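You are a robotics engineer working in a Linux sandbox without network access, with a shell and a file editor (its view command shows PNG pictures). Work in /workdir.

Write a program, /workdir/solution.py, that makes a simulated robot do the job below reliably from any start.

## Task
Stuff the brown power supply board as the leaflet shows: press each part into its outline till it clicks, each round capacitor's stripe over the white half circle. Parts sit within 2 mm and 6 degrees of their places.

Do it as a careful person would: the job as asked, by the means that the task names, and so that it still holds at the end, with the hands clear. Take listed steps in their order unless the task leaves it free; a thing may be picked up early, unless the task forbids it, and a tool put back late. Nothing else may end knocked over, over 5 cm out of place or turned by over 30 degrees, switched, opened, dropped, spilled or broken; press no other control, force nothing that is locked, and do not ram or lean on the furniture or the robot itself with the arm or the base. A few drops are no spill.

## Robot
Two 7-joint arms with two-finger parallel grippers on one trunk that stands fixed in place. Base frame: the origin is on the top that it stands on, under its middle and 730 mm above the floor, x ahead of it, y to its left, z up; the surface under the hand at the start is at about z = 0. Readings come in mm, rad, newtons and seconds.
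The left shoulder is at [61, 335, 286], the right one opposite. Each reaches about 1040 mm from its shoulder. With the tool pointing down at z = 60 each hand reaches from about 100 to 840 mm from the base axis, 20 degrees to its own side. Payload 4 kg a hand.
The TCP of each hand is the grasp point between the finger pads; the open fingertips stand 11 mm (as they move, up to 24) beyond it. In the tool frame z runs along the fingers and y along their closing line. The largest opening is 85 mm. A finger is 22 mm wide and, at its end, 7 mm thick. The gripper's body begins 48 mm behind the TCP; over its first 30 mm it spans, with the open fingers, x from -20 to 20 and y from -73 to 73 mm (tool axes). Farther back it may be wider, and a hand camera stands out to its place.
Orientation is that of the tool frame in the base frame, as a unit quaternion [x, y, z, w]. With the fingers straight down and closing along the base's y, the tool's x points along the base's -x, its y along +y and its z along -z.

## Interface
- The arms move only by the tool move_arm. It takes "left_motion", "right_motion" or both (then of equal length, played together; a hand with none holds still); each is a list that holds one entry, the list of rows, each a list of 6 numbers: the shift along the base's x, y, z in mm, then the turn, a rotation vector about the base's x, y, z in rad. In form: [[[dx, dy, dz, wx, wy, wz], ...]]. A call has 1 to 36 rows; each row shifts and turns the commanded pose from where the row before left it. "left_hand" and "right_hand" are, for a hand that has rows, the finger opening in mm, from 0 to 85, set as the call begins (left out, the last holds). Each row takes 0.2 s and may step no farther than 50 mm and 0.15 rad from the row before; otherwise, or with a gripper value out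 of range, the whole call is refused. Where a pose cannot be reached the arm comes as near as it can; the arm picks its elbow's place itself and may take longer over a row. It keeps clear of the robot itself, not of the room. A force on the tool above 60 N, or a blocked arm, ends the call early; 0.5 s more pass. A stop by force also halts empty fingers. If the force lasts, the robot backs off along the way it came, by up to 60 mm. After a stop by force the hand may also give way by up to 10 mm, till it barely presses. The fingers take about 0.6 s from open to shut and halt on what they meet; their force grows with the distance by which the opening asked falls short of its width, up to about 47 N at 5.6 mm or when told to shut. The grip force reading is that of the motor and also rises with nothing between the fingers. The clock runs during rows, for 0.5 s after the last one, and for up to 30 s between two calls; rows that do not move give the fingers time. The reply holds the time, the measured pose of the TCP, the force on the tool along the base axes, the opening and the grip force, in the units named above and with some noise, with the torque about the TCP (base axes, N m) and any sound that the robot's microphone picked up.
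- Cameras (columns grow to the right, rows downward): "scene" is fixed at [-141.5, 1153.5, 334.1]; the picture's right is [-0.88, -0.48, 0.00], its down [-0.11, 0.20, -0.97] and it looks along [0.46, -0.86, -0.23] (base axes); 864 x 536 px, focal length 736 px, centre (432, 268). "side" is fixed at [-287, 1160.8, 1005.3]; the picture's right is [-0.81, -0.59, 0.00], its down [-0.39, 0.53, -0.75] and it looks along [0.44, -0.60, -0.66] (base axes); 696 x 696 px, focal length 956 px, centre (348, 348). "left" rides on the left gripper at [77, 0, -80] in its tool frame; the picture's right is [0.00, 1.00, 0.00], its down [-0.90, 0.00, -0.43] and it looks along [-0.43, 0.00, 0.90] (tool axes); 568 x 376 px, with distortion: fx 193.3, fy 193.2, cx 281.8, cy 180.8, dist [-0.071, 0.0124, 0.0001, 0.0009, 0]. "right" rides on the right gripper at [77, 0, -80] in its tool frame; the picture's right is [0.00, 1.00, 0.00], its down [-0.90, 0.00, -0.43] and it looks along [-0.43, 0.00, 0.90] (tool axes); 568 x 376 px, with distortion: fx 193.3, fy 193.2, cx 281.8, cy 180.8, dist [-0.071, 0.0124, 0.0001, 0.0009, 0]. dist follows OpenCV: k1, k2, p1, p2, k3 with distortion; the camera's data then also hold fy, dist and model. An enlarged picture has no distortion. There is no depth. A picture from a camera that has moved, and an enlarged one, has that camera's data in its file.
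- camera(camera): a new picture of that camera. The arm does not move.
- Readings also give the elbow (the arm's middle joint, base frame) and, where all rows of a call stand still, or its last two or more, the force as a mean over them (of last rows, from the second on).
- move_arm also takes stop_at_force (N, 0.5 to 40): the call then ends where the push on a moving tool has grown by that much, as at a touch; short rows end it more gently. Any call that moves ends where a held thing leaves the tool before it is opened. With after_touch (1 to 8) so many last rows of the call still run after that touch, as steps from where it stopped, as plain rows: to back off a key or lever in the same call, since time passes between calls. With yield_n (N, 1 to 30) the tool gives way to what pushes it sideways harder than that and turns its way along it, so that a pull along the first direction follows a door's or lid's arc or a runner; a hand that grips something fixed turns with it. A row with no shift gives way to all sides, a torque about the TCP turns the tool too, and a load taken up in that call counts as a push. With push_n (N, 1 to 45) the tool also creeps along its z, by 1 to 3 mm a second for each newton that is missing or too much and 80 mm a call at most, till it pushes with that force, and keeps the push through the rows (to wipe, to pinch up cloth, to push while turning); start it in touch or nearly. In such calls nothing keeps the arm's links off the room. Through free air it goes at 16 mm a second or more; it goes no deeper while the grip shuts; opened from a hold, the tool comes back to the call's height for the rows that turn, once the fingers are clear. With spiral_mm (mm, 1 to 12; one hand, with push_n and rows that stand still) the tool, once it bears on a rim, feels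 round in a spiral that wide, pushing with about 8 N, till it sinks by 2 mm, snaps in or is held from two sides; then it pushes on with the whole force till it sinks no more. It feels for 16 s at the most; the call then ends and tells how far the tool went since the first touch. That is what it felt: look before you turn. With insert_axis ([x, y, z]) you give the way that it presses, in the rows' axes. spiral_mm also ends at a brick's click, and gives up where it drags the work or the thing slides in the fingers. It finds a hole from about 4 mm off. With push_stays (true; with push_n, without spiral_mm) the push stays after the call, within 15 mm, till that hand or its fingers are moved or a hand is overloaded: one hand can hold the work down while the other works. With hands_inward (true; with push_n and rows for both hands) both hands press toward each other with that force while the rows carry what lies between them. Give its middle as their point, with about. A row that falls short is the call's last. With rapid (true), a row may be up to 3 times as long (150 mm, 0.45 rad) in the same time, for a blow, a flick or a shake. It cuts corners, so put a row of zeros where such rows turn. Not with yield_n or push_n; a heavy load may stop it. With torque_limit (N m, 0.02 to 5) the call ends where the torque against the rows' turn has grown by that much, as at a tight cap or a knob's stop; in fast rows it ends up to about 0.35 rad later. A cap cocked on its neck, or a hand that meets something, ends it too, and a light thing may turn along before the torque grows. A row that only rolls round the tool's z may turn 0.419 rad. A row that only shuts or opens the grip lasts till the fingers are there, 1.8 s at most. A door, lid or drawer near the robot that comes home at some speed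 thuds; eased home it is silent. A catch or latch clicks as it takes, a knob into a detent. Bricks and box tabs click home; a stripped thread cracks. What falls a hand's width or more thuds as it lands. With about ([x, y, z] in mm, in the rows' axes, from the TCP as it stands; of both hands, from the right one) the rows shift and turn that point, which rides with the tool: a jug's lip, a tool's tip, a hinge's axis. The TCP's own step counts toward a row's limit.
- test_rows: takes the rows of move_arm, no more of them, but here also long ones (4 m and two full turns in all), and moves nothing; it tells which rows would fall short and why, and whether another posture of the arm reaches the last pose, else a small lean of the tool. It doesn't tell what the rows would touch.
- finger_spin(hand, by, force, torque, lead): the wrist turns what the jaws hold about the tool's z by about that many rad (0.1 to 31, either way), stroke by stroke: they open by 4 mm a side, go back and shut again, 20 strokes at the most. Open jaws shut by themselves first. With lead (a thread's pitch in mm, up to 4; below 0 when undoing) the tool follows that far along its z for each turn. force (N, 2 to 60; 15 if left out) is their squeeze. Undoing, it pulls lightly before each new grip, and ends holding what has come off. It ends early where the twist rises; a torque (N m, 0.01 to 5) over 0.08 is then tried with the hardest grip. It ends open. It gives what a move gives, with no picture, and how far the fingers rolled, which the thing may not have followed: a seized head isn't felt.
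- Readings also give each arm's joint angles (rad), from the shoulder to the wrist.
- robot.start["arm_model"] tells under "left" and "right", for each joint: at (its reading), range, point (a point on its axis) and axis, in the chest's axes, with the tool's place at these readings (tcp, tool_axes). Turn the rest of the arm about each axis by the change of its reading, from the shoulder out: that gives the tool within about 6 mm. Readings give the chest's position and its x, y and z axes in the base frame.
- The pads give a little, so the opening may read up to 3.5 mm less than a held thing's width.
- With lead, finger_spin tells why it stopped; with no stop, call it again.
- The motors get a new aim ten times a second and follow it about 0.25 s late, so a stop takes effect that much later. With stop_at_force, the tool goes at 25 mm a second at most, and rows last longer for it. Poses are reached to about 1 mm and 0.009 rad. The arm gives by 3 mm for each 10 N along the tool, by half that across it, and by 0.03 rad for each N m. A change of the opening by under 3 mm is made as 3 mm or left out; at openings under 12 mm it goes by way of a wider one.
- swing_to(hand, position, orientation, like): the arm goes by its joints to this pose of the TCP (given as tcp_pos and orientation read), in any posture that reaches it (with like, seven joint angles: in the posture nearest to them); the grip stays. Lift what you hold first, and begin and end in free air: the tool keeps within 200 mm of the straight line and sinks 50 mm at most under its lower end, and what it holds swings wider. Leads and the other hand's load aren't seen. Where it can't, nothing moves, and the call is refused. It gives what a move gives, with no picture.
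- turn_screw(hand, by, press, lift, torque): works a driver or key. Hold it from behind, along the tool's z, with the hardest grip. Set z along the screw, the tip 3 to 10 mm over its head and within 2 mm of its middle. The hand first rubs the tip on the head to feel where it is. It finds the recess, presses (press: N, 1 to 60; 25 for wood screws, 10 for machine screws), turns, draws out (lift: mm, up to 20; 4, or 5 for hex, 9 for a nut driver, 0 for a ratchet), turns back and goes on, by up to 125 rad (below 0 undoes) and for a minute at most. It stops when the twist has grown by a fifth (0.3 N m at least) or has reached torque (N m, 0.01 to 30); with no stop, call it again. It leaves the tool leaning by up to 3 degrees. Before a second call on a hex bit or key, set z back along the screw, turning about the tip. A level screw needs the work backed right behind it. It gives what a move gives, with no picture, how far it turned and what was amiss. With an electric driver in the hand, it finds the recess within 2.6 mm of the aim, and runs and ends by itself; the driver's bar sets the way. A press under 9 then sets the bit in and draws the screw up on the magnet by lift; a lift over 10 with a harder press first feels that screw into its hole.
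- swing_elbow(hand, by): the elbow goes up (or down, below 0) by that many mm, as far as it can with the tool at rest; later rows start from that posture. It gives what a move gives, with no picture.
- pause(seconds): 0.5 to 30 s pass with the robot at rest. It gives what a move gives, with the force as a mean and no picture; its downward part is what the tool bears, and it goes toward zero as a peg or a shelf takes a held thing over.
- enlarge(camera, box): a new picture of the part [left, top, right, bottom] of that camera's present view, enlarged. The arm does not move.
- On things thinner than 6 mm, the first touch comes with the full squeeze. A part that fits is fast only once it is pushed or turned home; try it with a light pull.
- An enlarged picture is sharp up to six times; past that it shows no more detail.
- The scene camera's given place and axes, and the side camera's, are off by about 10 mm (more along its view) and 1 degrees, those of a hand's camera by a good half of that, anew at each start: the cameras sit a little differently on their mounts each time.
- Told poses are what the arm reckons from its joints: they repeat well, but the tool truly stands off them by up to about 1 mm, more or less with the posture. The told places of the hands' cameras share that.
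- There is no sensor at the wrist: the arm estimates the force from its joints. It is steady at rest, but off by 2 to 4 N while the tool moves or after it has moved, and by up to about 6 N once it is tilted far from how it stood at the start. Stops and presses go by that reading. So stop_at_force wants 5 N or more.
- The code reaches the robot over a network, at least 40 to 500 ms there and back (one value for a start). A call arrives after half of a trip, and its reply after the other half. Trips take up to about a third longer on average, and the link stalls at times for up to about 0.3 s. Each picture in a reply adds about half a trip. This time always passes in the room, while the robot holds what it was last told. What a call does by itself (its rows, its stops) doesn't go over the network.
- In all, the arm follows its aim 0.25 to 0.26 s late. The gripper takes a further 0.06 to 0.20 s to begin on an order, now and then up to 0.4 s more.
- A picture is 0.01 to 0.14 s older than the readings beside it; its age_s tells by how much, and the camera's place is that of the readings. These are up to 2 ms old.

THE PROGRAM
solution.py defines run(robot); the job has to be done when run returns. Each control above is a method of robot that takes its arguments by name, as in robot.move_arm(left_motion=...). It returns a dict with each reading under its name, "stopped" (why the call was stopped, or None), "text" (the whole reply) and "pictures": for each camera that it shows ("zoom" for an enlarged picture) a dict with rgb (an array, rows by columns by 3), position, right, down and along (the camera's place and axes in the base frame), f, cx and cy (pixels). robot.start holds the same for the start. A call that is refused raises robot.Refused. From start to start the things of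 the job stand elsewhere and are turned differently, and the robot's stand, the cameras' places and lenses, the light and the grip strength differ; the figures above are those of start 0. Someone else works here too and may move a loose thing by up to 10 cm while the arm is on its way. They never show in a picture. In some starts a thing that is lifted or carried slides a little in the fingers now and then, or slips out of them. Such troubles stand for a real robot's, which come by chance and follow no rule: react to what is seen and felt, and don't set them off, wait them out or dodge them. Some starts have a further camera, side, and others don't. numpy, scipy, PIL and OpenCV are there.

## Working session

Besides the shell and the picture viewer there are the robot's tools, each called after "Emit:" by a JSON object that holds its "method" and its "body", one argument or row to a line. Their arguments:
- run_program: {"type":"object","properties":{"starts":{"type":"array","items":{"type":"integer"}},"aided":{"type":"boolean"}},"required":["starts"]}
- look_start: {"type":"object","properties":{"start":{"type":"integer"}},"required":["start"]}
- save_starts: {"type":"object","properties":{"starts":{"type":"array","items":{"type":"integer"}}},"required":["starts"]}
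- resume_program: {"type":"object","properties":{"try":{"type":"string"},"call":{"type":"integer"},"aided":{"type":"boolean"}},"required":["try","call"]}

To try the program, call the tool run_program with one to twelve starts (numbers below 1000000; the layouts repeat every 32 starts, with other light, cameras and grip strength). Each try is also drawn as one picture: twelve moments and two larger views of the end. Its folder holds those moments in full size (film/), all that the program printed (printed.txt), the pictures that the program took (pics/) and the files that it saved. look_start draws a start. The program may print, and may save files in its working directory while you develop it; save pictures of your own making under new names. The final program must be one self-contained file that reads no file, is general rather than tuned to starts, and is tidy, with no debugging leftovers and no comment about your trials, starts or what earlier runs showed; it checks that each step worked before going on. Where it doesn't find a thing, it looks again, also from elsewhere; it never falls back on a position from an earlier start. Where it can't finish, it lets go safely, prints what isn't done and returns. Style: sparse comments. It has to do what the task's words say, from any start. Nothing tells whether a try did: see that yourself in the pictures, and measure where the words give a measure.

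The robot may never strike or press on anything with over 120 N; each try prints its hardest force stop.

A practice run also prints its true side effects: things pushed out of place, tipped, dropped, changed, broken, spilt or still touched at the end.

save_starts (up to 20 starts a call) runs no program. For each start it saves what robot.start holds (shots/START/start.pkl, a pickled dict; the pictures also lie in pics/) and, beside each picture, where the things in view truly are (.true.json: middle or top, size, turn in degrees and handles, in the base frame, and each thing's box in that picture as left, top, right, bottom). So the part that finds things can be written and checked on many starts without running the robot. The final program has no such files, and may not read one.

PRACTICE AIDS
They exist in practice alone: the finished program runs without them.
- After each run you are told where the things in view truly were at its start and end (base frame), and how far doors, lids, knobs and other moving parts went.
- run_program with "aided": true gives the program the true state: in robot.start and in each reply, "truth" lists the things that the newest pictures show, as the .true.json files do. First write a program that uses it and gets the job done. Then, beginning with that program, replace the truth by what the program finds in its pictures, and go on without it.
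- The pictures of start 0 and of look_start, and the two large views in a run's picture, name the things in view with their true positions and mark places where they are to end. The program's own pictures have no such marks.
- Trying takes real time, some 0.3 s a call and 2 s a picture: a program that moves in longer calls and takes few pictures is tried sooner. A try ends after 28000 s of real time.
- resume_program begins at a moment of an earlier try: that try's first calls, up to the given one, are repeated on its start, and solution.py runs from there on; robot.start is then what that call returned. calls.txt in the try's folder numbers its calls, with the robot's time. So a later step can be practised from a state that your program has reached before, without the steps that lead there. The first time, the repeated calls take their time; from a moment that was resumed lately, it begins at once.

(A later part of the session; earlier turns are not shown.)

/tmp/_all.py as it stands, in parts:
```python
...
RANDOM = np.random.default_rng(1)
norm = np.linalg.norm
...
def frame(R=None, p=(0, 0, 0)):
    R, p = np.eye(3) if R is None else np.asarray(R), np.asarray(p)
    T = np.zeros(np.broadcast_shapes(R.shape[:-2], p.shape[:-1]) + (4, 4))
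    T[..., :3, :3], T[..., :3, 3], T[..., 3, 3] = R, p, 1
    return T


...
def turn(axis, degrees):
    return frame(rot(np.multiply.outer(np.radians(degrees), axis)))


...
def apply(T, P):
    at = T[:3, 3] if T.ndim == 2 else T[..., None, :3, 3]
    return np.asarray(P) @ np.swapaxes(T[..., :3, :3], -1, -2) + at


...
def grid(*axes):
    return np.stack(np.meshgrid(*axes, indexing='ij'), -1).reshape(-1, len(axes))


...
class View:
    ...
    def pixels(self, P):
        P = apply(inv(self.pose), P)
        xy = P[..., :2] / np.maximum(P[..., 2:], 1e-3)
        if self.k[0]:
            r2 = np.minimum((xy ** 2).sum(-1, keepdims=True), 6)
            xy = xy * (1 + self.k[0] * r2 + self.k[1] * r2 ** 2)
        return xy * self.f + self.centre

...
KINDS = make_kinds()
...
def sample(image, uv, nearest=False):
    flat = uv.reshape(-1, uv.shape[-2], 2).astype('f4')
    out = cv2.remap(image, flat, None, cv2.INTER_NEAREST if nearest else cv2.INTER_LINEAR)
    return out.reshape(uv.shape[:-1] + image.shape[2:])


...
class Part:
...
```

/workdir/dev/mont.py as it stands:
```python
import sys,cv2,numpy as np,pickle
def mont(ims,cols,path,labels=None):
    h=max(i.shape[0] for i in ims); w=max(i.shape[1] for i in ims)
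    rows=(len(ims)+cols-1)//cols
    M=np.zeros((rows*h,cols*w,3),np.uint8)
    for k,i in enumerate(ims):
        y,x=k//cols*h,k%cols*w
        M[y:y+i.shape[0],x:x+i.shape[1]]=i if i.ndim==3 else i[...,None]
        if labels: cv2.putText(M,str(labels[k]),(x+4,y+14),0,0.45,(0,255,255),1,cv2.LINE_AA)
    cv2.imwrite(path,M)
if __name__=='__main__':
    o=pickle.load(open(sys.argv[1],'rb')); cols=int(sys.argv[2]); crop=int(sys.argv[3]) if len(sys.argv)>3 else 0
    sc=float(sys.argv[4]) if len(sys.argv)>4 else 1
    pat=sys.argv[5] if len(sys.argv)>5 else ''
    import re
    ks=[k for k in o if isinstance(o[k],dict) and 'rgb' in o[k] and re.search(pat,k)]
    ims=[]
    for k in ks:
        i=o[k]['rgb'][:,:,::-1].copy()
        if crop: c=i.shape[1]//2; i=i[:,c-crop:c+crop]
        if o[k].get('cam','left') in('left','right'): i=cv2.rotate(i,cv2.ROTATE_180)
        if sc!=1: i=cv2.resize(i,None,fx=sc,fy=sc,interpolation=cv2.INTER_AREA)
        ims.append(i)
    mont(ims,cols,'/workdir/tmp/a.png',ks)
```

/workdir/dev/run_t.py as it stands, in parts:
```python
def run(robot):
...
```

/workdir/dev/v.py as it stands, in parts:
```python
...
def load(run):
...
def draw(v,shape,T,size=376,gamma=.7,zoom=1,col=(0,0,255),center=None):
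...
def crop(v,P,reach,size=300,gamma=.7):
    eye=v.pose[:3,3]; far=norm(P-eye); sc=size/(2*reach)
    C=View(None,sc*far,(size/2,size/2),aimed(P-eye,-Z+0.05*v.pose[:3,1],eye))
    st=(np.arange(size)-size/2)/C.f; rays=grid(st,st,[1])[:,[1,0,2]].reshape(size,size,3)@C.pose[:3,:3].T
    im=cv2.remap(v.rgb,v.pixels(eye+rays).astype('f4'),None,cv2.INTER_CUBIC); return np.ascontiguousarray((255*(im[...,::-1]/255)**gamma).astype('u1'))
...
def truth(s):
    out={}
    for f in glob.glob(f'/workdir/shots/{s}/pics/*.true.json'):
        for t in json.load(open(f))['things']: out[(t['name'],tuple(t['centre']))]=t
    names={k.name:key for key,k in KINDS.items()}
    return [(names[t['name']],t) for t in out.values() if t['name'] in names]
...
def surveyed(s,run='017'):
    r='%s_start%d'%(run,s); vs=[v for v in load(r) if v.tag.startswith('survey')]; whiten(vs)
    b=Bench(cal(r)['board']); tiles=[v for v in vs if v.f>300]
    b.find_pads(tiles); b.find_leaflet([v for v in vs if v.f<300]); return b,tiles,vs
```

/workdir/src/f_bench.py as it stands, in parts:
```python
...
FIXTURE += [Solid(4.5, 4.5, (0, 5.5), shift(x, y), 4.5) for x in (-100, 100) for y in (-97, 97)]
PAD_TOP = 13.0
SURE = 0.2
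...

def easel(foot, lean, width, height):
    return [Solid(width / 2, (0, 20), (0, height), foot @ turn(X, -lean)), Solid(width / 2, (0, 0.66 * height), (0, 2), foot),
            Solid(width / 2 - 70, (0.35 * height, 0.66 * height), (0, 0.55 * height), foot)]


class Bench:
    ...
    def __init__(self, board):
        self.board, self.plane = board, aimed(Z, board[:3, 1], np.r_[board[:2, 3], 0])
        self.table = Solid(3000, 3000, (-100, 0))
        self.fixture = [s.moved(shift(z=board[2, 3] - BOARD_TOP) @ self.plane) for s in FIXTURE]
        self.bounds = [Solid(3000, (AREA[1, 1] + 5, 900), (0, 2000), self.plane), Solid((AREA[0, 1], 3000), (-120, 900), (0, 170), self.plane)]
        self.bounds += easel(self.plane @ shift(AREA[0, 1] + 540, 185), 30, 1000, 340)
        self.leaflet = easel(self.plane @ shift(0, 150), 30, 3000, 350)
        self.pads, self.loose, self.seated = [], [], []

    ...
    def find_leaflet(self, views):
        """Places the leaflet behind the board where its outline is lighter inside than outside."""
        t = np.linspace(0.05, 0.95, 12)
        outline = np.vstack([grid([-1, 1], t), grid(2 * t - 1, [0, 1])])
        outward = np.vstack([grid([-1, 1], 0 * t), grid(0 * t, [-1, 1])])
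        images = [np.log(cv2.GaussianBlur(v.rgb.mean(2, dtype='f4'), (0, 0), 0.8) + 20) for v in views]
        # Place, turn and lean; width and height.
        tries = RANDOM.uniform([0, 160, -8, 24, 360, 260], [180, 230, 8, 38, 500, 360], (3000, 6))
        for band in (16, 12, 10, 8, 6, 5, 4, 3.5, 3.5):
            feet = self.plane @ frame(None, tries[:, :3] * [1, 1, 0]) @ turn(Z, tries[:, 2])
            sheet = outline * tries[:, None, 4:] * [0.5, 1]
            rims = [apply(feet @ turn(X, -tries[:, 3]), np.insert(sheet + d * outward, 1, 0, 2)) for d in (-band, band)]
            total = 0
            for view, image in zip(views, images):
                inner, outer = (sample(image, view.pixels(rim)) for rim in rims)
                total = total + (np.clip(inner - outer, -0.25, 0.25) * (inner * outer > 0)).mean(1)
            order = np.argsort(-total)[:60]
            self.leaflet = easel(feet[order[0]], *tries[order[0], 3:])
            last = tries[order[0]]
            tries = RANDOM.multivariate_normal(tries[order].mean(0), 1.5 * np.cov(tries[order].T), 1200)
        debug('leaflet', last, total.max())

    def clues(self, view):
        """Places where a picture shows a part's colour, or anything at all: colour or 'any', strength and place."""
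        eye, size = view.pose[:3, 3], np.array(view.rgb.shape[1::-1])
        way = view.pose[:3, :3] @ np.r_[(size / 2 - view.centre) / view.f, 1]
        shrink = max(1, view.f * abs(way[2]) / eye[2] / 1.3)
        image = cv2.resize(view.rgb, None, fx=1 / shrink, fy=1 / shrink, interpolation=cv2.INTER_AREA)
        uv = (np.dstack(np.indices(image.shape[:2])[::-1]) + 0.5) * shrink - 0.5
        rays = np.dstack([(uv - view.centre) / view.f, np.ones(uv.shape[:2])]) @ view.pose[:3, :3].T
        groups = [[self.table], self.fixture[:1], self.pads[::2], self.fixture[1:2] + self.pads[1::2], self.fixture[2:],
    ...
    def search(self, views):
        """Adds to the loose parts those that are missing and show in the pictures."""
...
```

View /workdir/tmp/a.png

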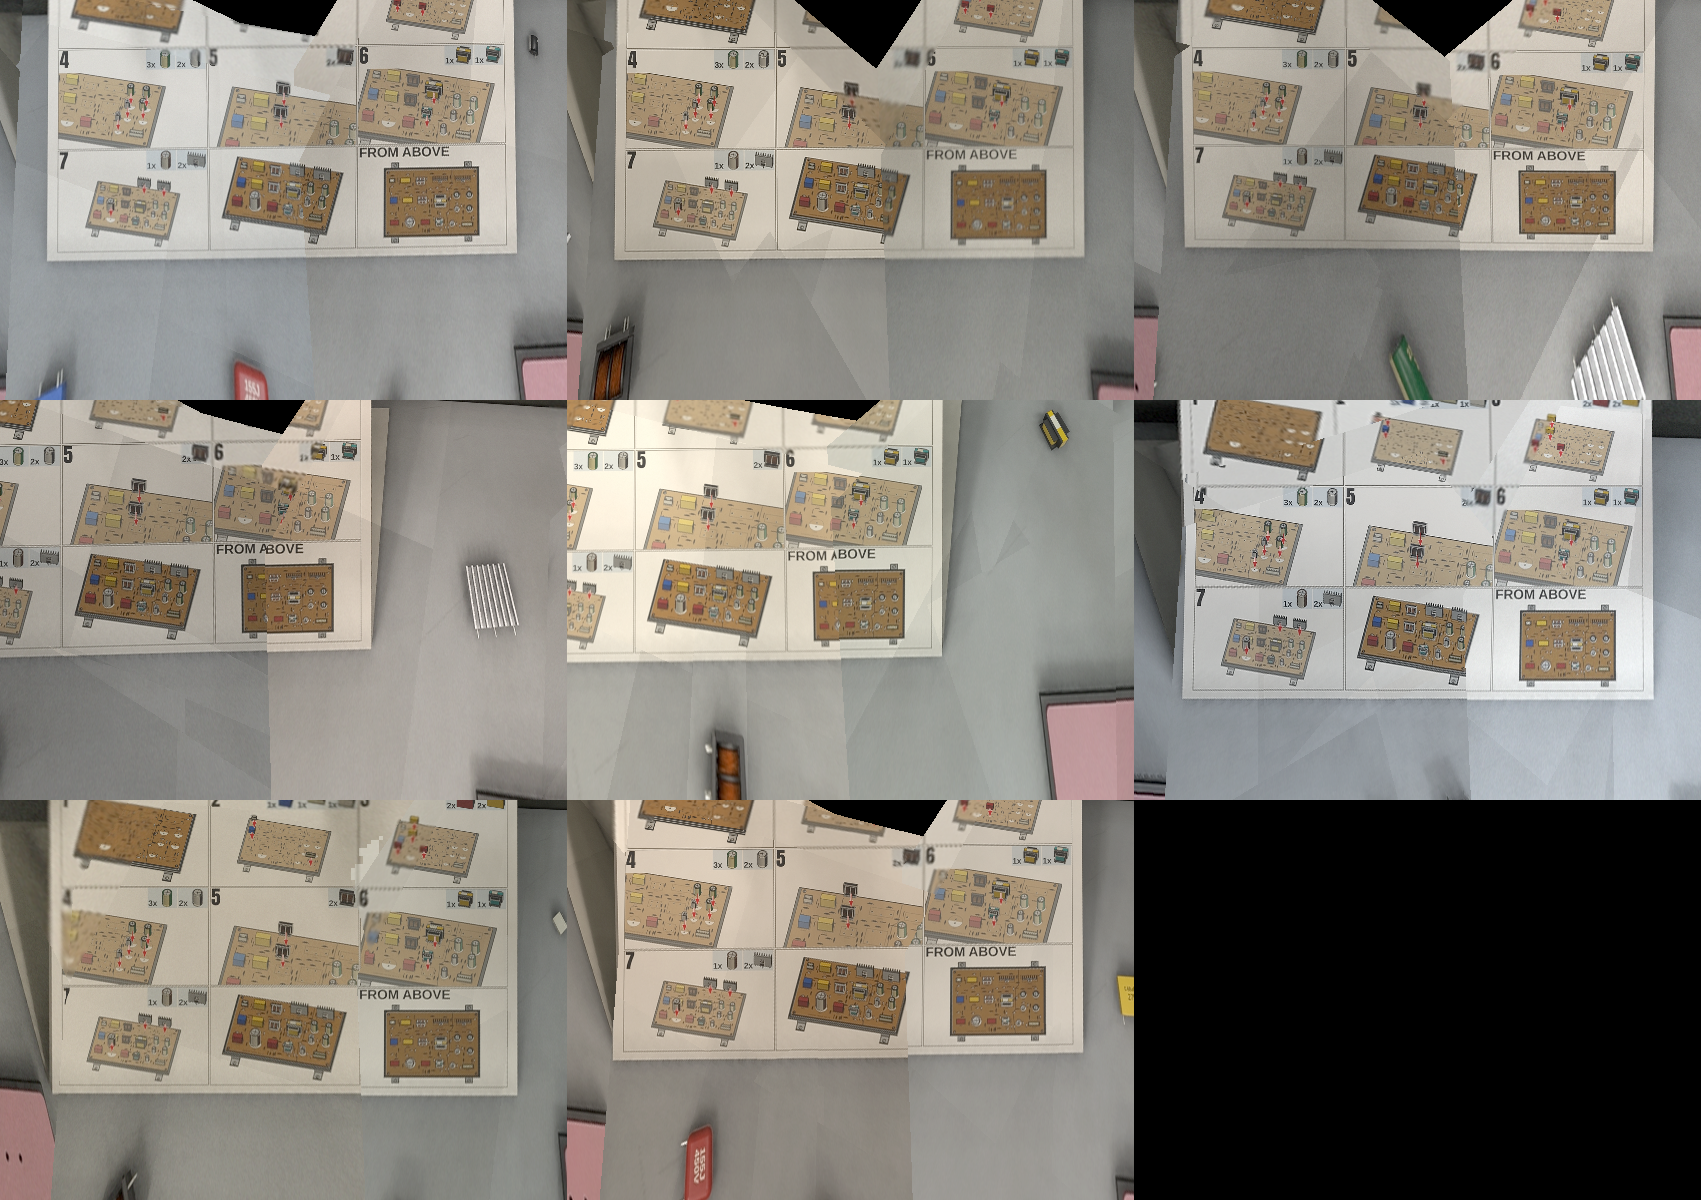

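```bash
cd /workdir && python3 - <<'E'
s=open('src/f_bench.py').read()
a=s.index("        t = np.linspace(0.05, 0.95, 12)"); b=s.index('    def clues')
s=s[:a]+'''        t = np.linspace(0.05, 0.95, 12)
        outline = np.vstack([grid([-0.5, 0.5], [0], t), grid(t - 0.5, [0], [0, 1])]) * LEAFLET
        outward = np.vstack([grid([-1, 1], [0], 0 * t), grid(0 * t, [0], [-1, 1])])
        images = [np.log(cv2.GaussianBlur(v.rgb.mean(2, dtype='f4'), (0, 0), 0.8) + 20) for v in views]
        tries = grid(np.arange(-80, 220, 10), np.arange(150, 250, 10), np.arange(-12, 13, 3))
        for band in (14, 10, 7, 5, 4, 3):
            feet = self.plane @ frame(None, tries * [1, 1, 0]) @ turn(Z, tries[:, 2])
            rims = [apply(feet @ turn(X, -LEAN), outline + d * outward) for d in (-band, band)]
            total = 0
            for view, image in zip(views, images):
                inner, outer = (sample(image, view.pixels(rim)) for rim in rims)
                total = total + (np.clip(inner - outer, -0.25, 0.25) * (inner * outer > 0)).mean(1)
            best = np.argsort(-total)[:10]
            self.leaflet = easel(feet[best[0]], *LEAFLET[::2])
            last = tries[best[0]]
            tries = RANDOM.normal(tries[best].repeat(50, 0), np.multiply(band, [0.4, 0.4, 0.1]))
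        debug('leaflet', last, total.max())

'''+s[b:]
s=s.replace("def easel(foot, lean, width, height):","def easel(foot, width, height):").replace("foot @ turn(X, -lean)","foot @ turn(X, -LEAN)").replace(", 30, 1000, 340)",", 1000, 320)").replace(", 30, 3000, 350)",", 3000, 330)")
s=s.replace("PAD_TOP = 13.0","PAD_TOP, LEAFLET, LEAN = 13.0, np.array([420, 0, 300]), 29")
open('src/f_bench.py','w').write(s)
E
cat > dev/detect.py <<'E'
exec(open('dev/v.py').read())
V='-v' in sys.argv
def debug(*a):
    if a[0]=='leaflet' or V and a[0]=='try': print(*a)
for s in [int(a) for a in sys.argv[1:] if a!='-v']:
    b,tiles,vs=surveyed(s); t=time.process_time()
    b.search(tiles); tr=truth(s); out=[]
    for key,x in tr:
        near=[p for p in b.loose if p.kind is KINDS[key] and norm(p.middle-x['centre'])<8]
        if not near: print('  MISSED',key,x['centre'],x['tilt'])
    print(s,len(b.loose),'cpu %.1f'%(time.process_time()-t),' '.join('%s:%.2f'%(p.kind.label,p.score) for p in b.loose))
    pickle.dump([(p.kind.label,p.pose,p.score) for p in b.loose],open('tmp/loose%d.pkl'%s,'wb'))
E
export OMP_NUM_THREADS=1 OPENBLAS_NUM_THREADS=1; (python3 dev/detect.py 0 1 2 3 > tmp/o1.txt 2>&1 & python3 dev/detect.py 4 5 11 12 > tmp/o2.txt 2>&1; wait); cat tmp/o1.txt tmp/o2.txt
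```

```text
leaflet [109.19 204.5   -0.91] 0.5223807
  MISSED black [658.0, -79.0, 6.0] 90
0 18 cpu 21.5 long:0.82 yellow:0.63 red:0.62 relay:0.58 short:0.53 red:0.50 yellow:0.41 green:0.39 teal:0.36 sink:0.33 green:0.32 choke:0.31 black:0.29 green:0.25 large:0.24 brown:0.23 black:0.16 choke:0.10
leaflet [100.48 200.77   2.05] 0.5878875
  MISSED short [255.0, 102.0, 5.0] 90
  MISSED red [429.0, 268.0, 6.0] 90
1 18 cpu 17.4 relay:0.68 long:0.67 yellow:0.62 red:0.59 red:0.54 choke:0.44 black:0.44 yellow:0.44 green:0.38 choke:0.36 black:0.31 large:0.28 short:0.27 teal:0.27 green:0.27 sink:0.17 brown:0.15 green:0.11
leaflet [ 92.3 194.8  -0.1] 0.547932
2 18 cpu 19.5 yellow:0.62 relay:0.53 yellow:0.53 long:0.51 sink:0.45 black:0.43 short:0.42 green:0.41 choke:0.39 teal:0.35 large:0.32 choke:0.31 green:0.31 red:0.31 red:0.30 green:0.28 brown:0.21 black:0.19
leaflet [ 11.73 199.09   3.85] 0.5469215
  MISSED red [193.0, 282.0, 6.0] 90
3 19 cpu 19.6 red:0.71 long:0.68 short:0.54 yellow:0.53 choke:0.45 yellow:0.41 black:0.41 green:0.38 green:0.38 green:0.37 large:0.36 red:0.34 relay:0.33 choke:0.28 sink:0.26 brown:0.24 teal:0.24 black:0.23 sink:0.15
leaflet [ 15.02 188.33  -0.79] 0.58413297
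  MISSED choke [315.0, 403.0, 14.0] 45
4 17 cpu 17.4 yellow:0.70 long:0.65 red:0.65 yellow:0.54 red:0.46 short:0.46 black:0.42 relay:0.37 green:0.36 large:0.36 teal:0.35 choke:0.34 brown:0.32 black:0.31 sink:0.27 green:0.24 green:0.21
leaflet [ 85.15 205.42   0.83] 0.47401685
  MISSED short [98.0, 129.0, 5.0] 90
5 17 cpu 18.1 red:0.66 yellow:0.64 yellow:0.61 relay:0.56 red:0.53 choke:0.45 long:0.45 choke:0.44 short:0.43 green:0.39 green:0.37 black:0.31 brown:0.30 black:0.29 teal:0.22 green:0.19 large:0.18
leaflet [ 61.4  174.81   1.79] 0.5620555
  MISSED short [601.0, 75.0, 5.0] 90
  MISSED red [582.0, 644.0, 6.0] 90
  MISSED black [259.0, 271.0, 6.0] 90
  MISSED green [587.0, 612.0, 8.0] 90
  MISSED large [421.0, -96.0, 17.0] 0
11 17 cpu 18.1 long:0.80 relay:0.67 red:0.60 red:0.57 yellow:0.53 yellow:0.47 black:0.34 green:0.33 teal:0.32 brown:0.30 green:0.30 choke:0.27 choke:0.27 black:0.24 sink:0.23 short:0.13 sink:0.13
leaflet [ 77.61 199.79   2.71] 0.59319663
  MISSED teal [383.0, 144.0, 11.0] 127
12 18 cpu 20.1 long:0.79 yellow:0.65 relay:0.61 yellow:0.57 choke:0.52 red:0.52 black:0.51 red:0.47 black:0.43 short:0.40 green:0.33 sink:0.30 green:0.29 brown:0.28 choke:0.27 large:0.27 sink:0.24 green:0.18
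```

```bash
cd /workdir && cat > dev/showdet.py <<'E'
exec(open('dev/v.py').read())
def debug(*a): pass
ims=[];lab=[]
def bestview(tiles,P): return min(tiles,key=lambda v:(np.abs(v.pixels(P)-[284,188])/[284,188]).max())
for s in map(int,sys.argv[1:]):
    r='017_start%d'%s; tiles=[v for v in load(r) if v.tag.startswith('survey') and v.f>300]
    L=[Part(KINDS[k],T,sc) for k,T,sc in pickle.load(open('tmp/loose%d.pkl'%s,'rb'))]; tr=truth(s)
    for p in L:
        ok=any(KINDS[k] is p.kind and norm(p.middle-x['centre'])<8 for k,x in tr)
        if p.score<0.25 or not ok and p.kind.label not in('sink','brown'):
            ims.append(draw(bestview(tiles,p.middle),p.kind,p.pose,150,zoom=.8)); lab.append('%d %s %.2f'%(s,p.kind.label,p.score))
    for k,x in tr:
        if not any(KINDS[k] is p.kind and norm(p.middle-x['centre'])<8 for p in L):
            P=np.array(x['centre']); ims.append(crop(bestview(tiles,P),P,35,150)); lab.append('%d MISS %s'%(s,k))
mont(ims,10,'tmp/a.png',lab)
E
python3 dev/showdet.py 0 1 2 3 4 5 11 12
```

```text
(no output)
```

View /workdir/tmp/a.png

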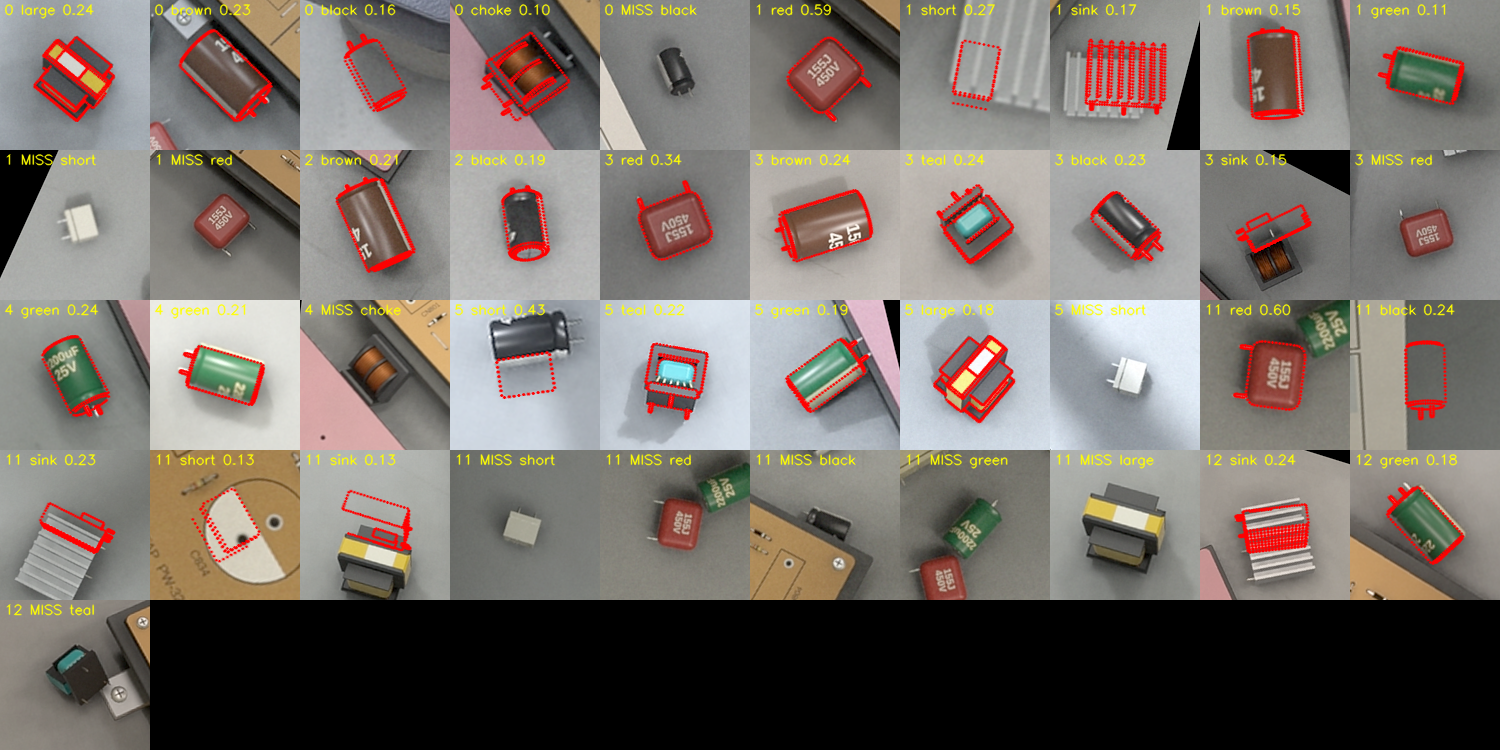

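```bash
cd /workdir && export OMP_NUM_THREADS=1 OPENBLAS_NUM_THREADS=1; (python3 dev/detect.py -v 11 > tmp/o1.txt 2>&1 & python3 dev/detect.py -v 5 > tmp/o2.txt 2>&1; wait); grep -E "large|green|sink|black|short" tmp/o1.txt | grep try | cut -c5- | tr '\n' ';'; echo; grep -E "sink|short" tmp/o2.txt | grep try| cut -c5- | tr '\n' ';'
cat > /tmp/t.py <<'E'
exec(open('dev/v.py').read())
def debug(*a): pass
b,tiles,vs=surveyed(11)
import cProfile,pstats
cProfile.run('b.search(tiles)','/tmp/p'); pstats.Stats('/tmp/p').sort_stats('cumtime').print_stats(14)
E
python3 /tmp/t.py | tail -19 | cut -c1-130
```

```text
large [449.68 220.56  10.  ] 0.74 -0.03;large [211.18 414.96  10.  ] 0.71 -0.08;large [ 409.16 -107.79   10.  ] 0.44 0.1;large [244.43 339.87  40.3 ] 0.35 -0.1;large [420.46 -81.9   10.  ] 0.31 0.1;large [392.85 304.14  40.3 ] 0.29 -0.25;large [315.86 297.09  40.3 ] 0.28 -0.21;large [349.97 296.36  40.3 ] 0.27 -0.17;green [330.53 121.15  10.  ] 0.64 0.3;green [291.68 758.06  10.  ] 0.63 0.33;green [586.29 607.33  10.  ] 0.53 0.08;sink [166.23 724.45  10.  ] 0.5 0.08;sink [337.59 128.68  10.  ] 0.5 -0.0;sink [454.14 481.04  10.  ] 0.47 0.01;sink [279.14 230.35  10.  ] 0.47 0.13;sink [411.51 -86.43  10.  ] 0.44 0.13;sink [257.82 268.17  10.  ] 0.42 0.1;sink [179.11 227.31  10.  ] 0.42 0.23;sink [263.64 468.01  40.3 ] 0.41 -0.19;black [504.84 583.02  10.  ] 0.67 0.21;black [220.12 -43.35  10.  ] 0.66 0.17;black [280.76 229.95  10.  ] 0.64 0.34;black [123.34 341.44  10.  ] 0.64 0.23;black [61.35  0.   10.  ] 0.6 0.21;black [60.8  21.17 10.  ] 0.58 0.08;black [612.21 124.69  10.  ] 0.57 0.24;black [221.71 396.68  10.  ] 0.56 0.03;short [166.23 724.45  10.  ] 0.5 -0.05;short [337.59 128.68  10.  ] 0.5 0.04;short [454.14 481.04  10.  ] 0.47 -0.09;short [411.51 -86.43  10.  ]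 0.44 0.06;short [257.82 268.17  10.  ] 0.42 0.11;short [179.11 227.31  10.  ] 0.42 0.05;short [263.64 468.01  40.3 ] 0.41 0.13;short [584.35 643.23  10.  ] 0.4 -0.04;
sink [423.56 -56.21  10.  ] 0.49 0.03;sink [413.95 261.97  10.  ] 0.48 0.1;sink [160.71 369.79  10.  ] 0.47 0.08;sink [182.86 317.44  10.  ] 0.46 0.04;sink [262.74 467.98  40.3 ] 0.42 -0.1;sink [468.17 371.75  10.  ] 0.39 0.1;sink [307.03 203.4   10.  ] 0.36 0.02;sink [58.9  81.33 10.  ] 0.35 0.06;short [423.56 -56.21  10.  ] 0.49 0.04;short [160.71 369.79  10.  ] 0.47 0.43;   List reduced from 279 to 14 due to restriction <14>

   ncalls  tottime  percall  cumtime  percall filename:lineno(function)
        1    0.000    0.000   21.727   21.727 {built-in method builtins.exec}
        1    0.001    0.001   21.727   21.727 <string>:1(<module>)
        1    0.013    0.013   21.726   21.726 /tmp/_all.py:1109(search)
       51    0.019    0.000   14.011    0.275 /tmp/_all.py:1093(fit)
    20942    0.014    0.000    7.684    0.000 {built-in method builtins.sorted}
     1082    0.001    0.000    7.669    0.007 /tmp/_all.py:1111(<genexpr>)
       32    0.256    0.008    7.668    0.240 /tmp/_all.py:1054(clues)
     3279    0.607    0.000    7.101    0.002 /tmp/_all.py:111(entry)
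       51    3.408    0.067    6.957    0.136 /tmp/_all.py:518(sweep)
   138703    5.980    0.000    5.980    0.000 {method 'reduce' of 'numpy.ufunc' objects}
      255    0.243    0.001    4.095    0.016 /tmp/_all.py:545(refine)
     4200    0.797    0.000    3.210    0.001 /tmp/_all.py:487(contours)
    28840    0.096    0.000    2.960    0.000 /tmp/_all.py:484(aspect)
    28840    0.381    0.000    2.715    0.000 /tmp/_all.py:312(aspect)
```

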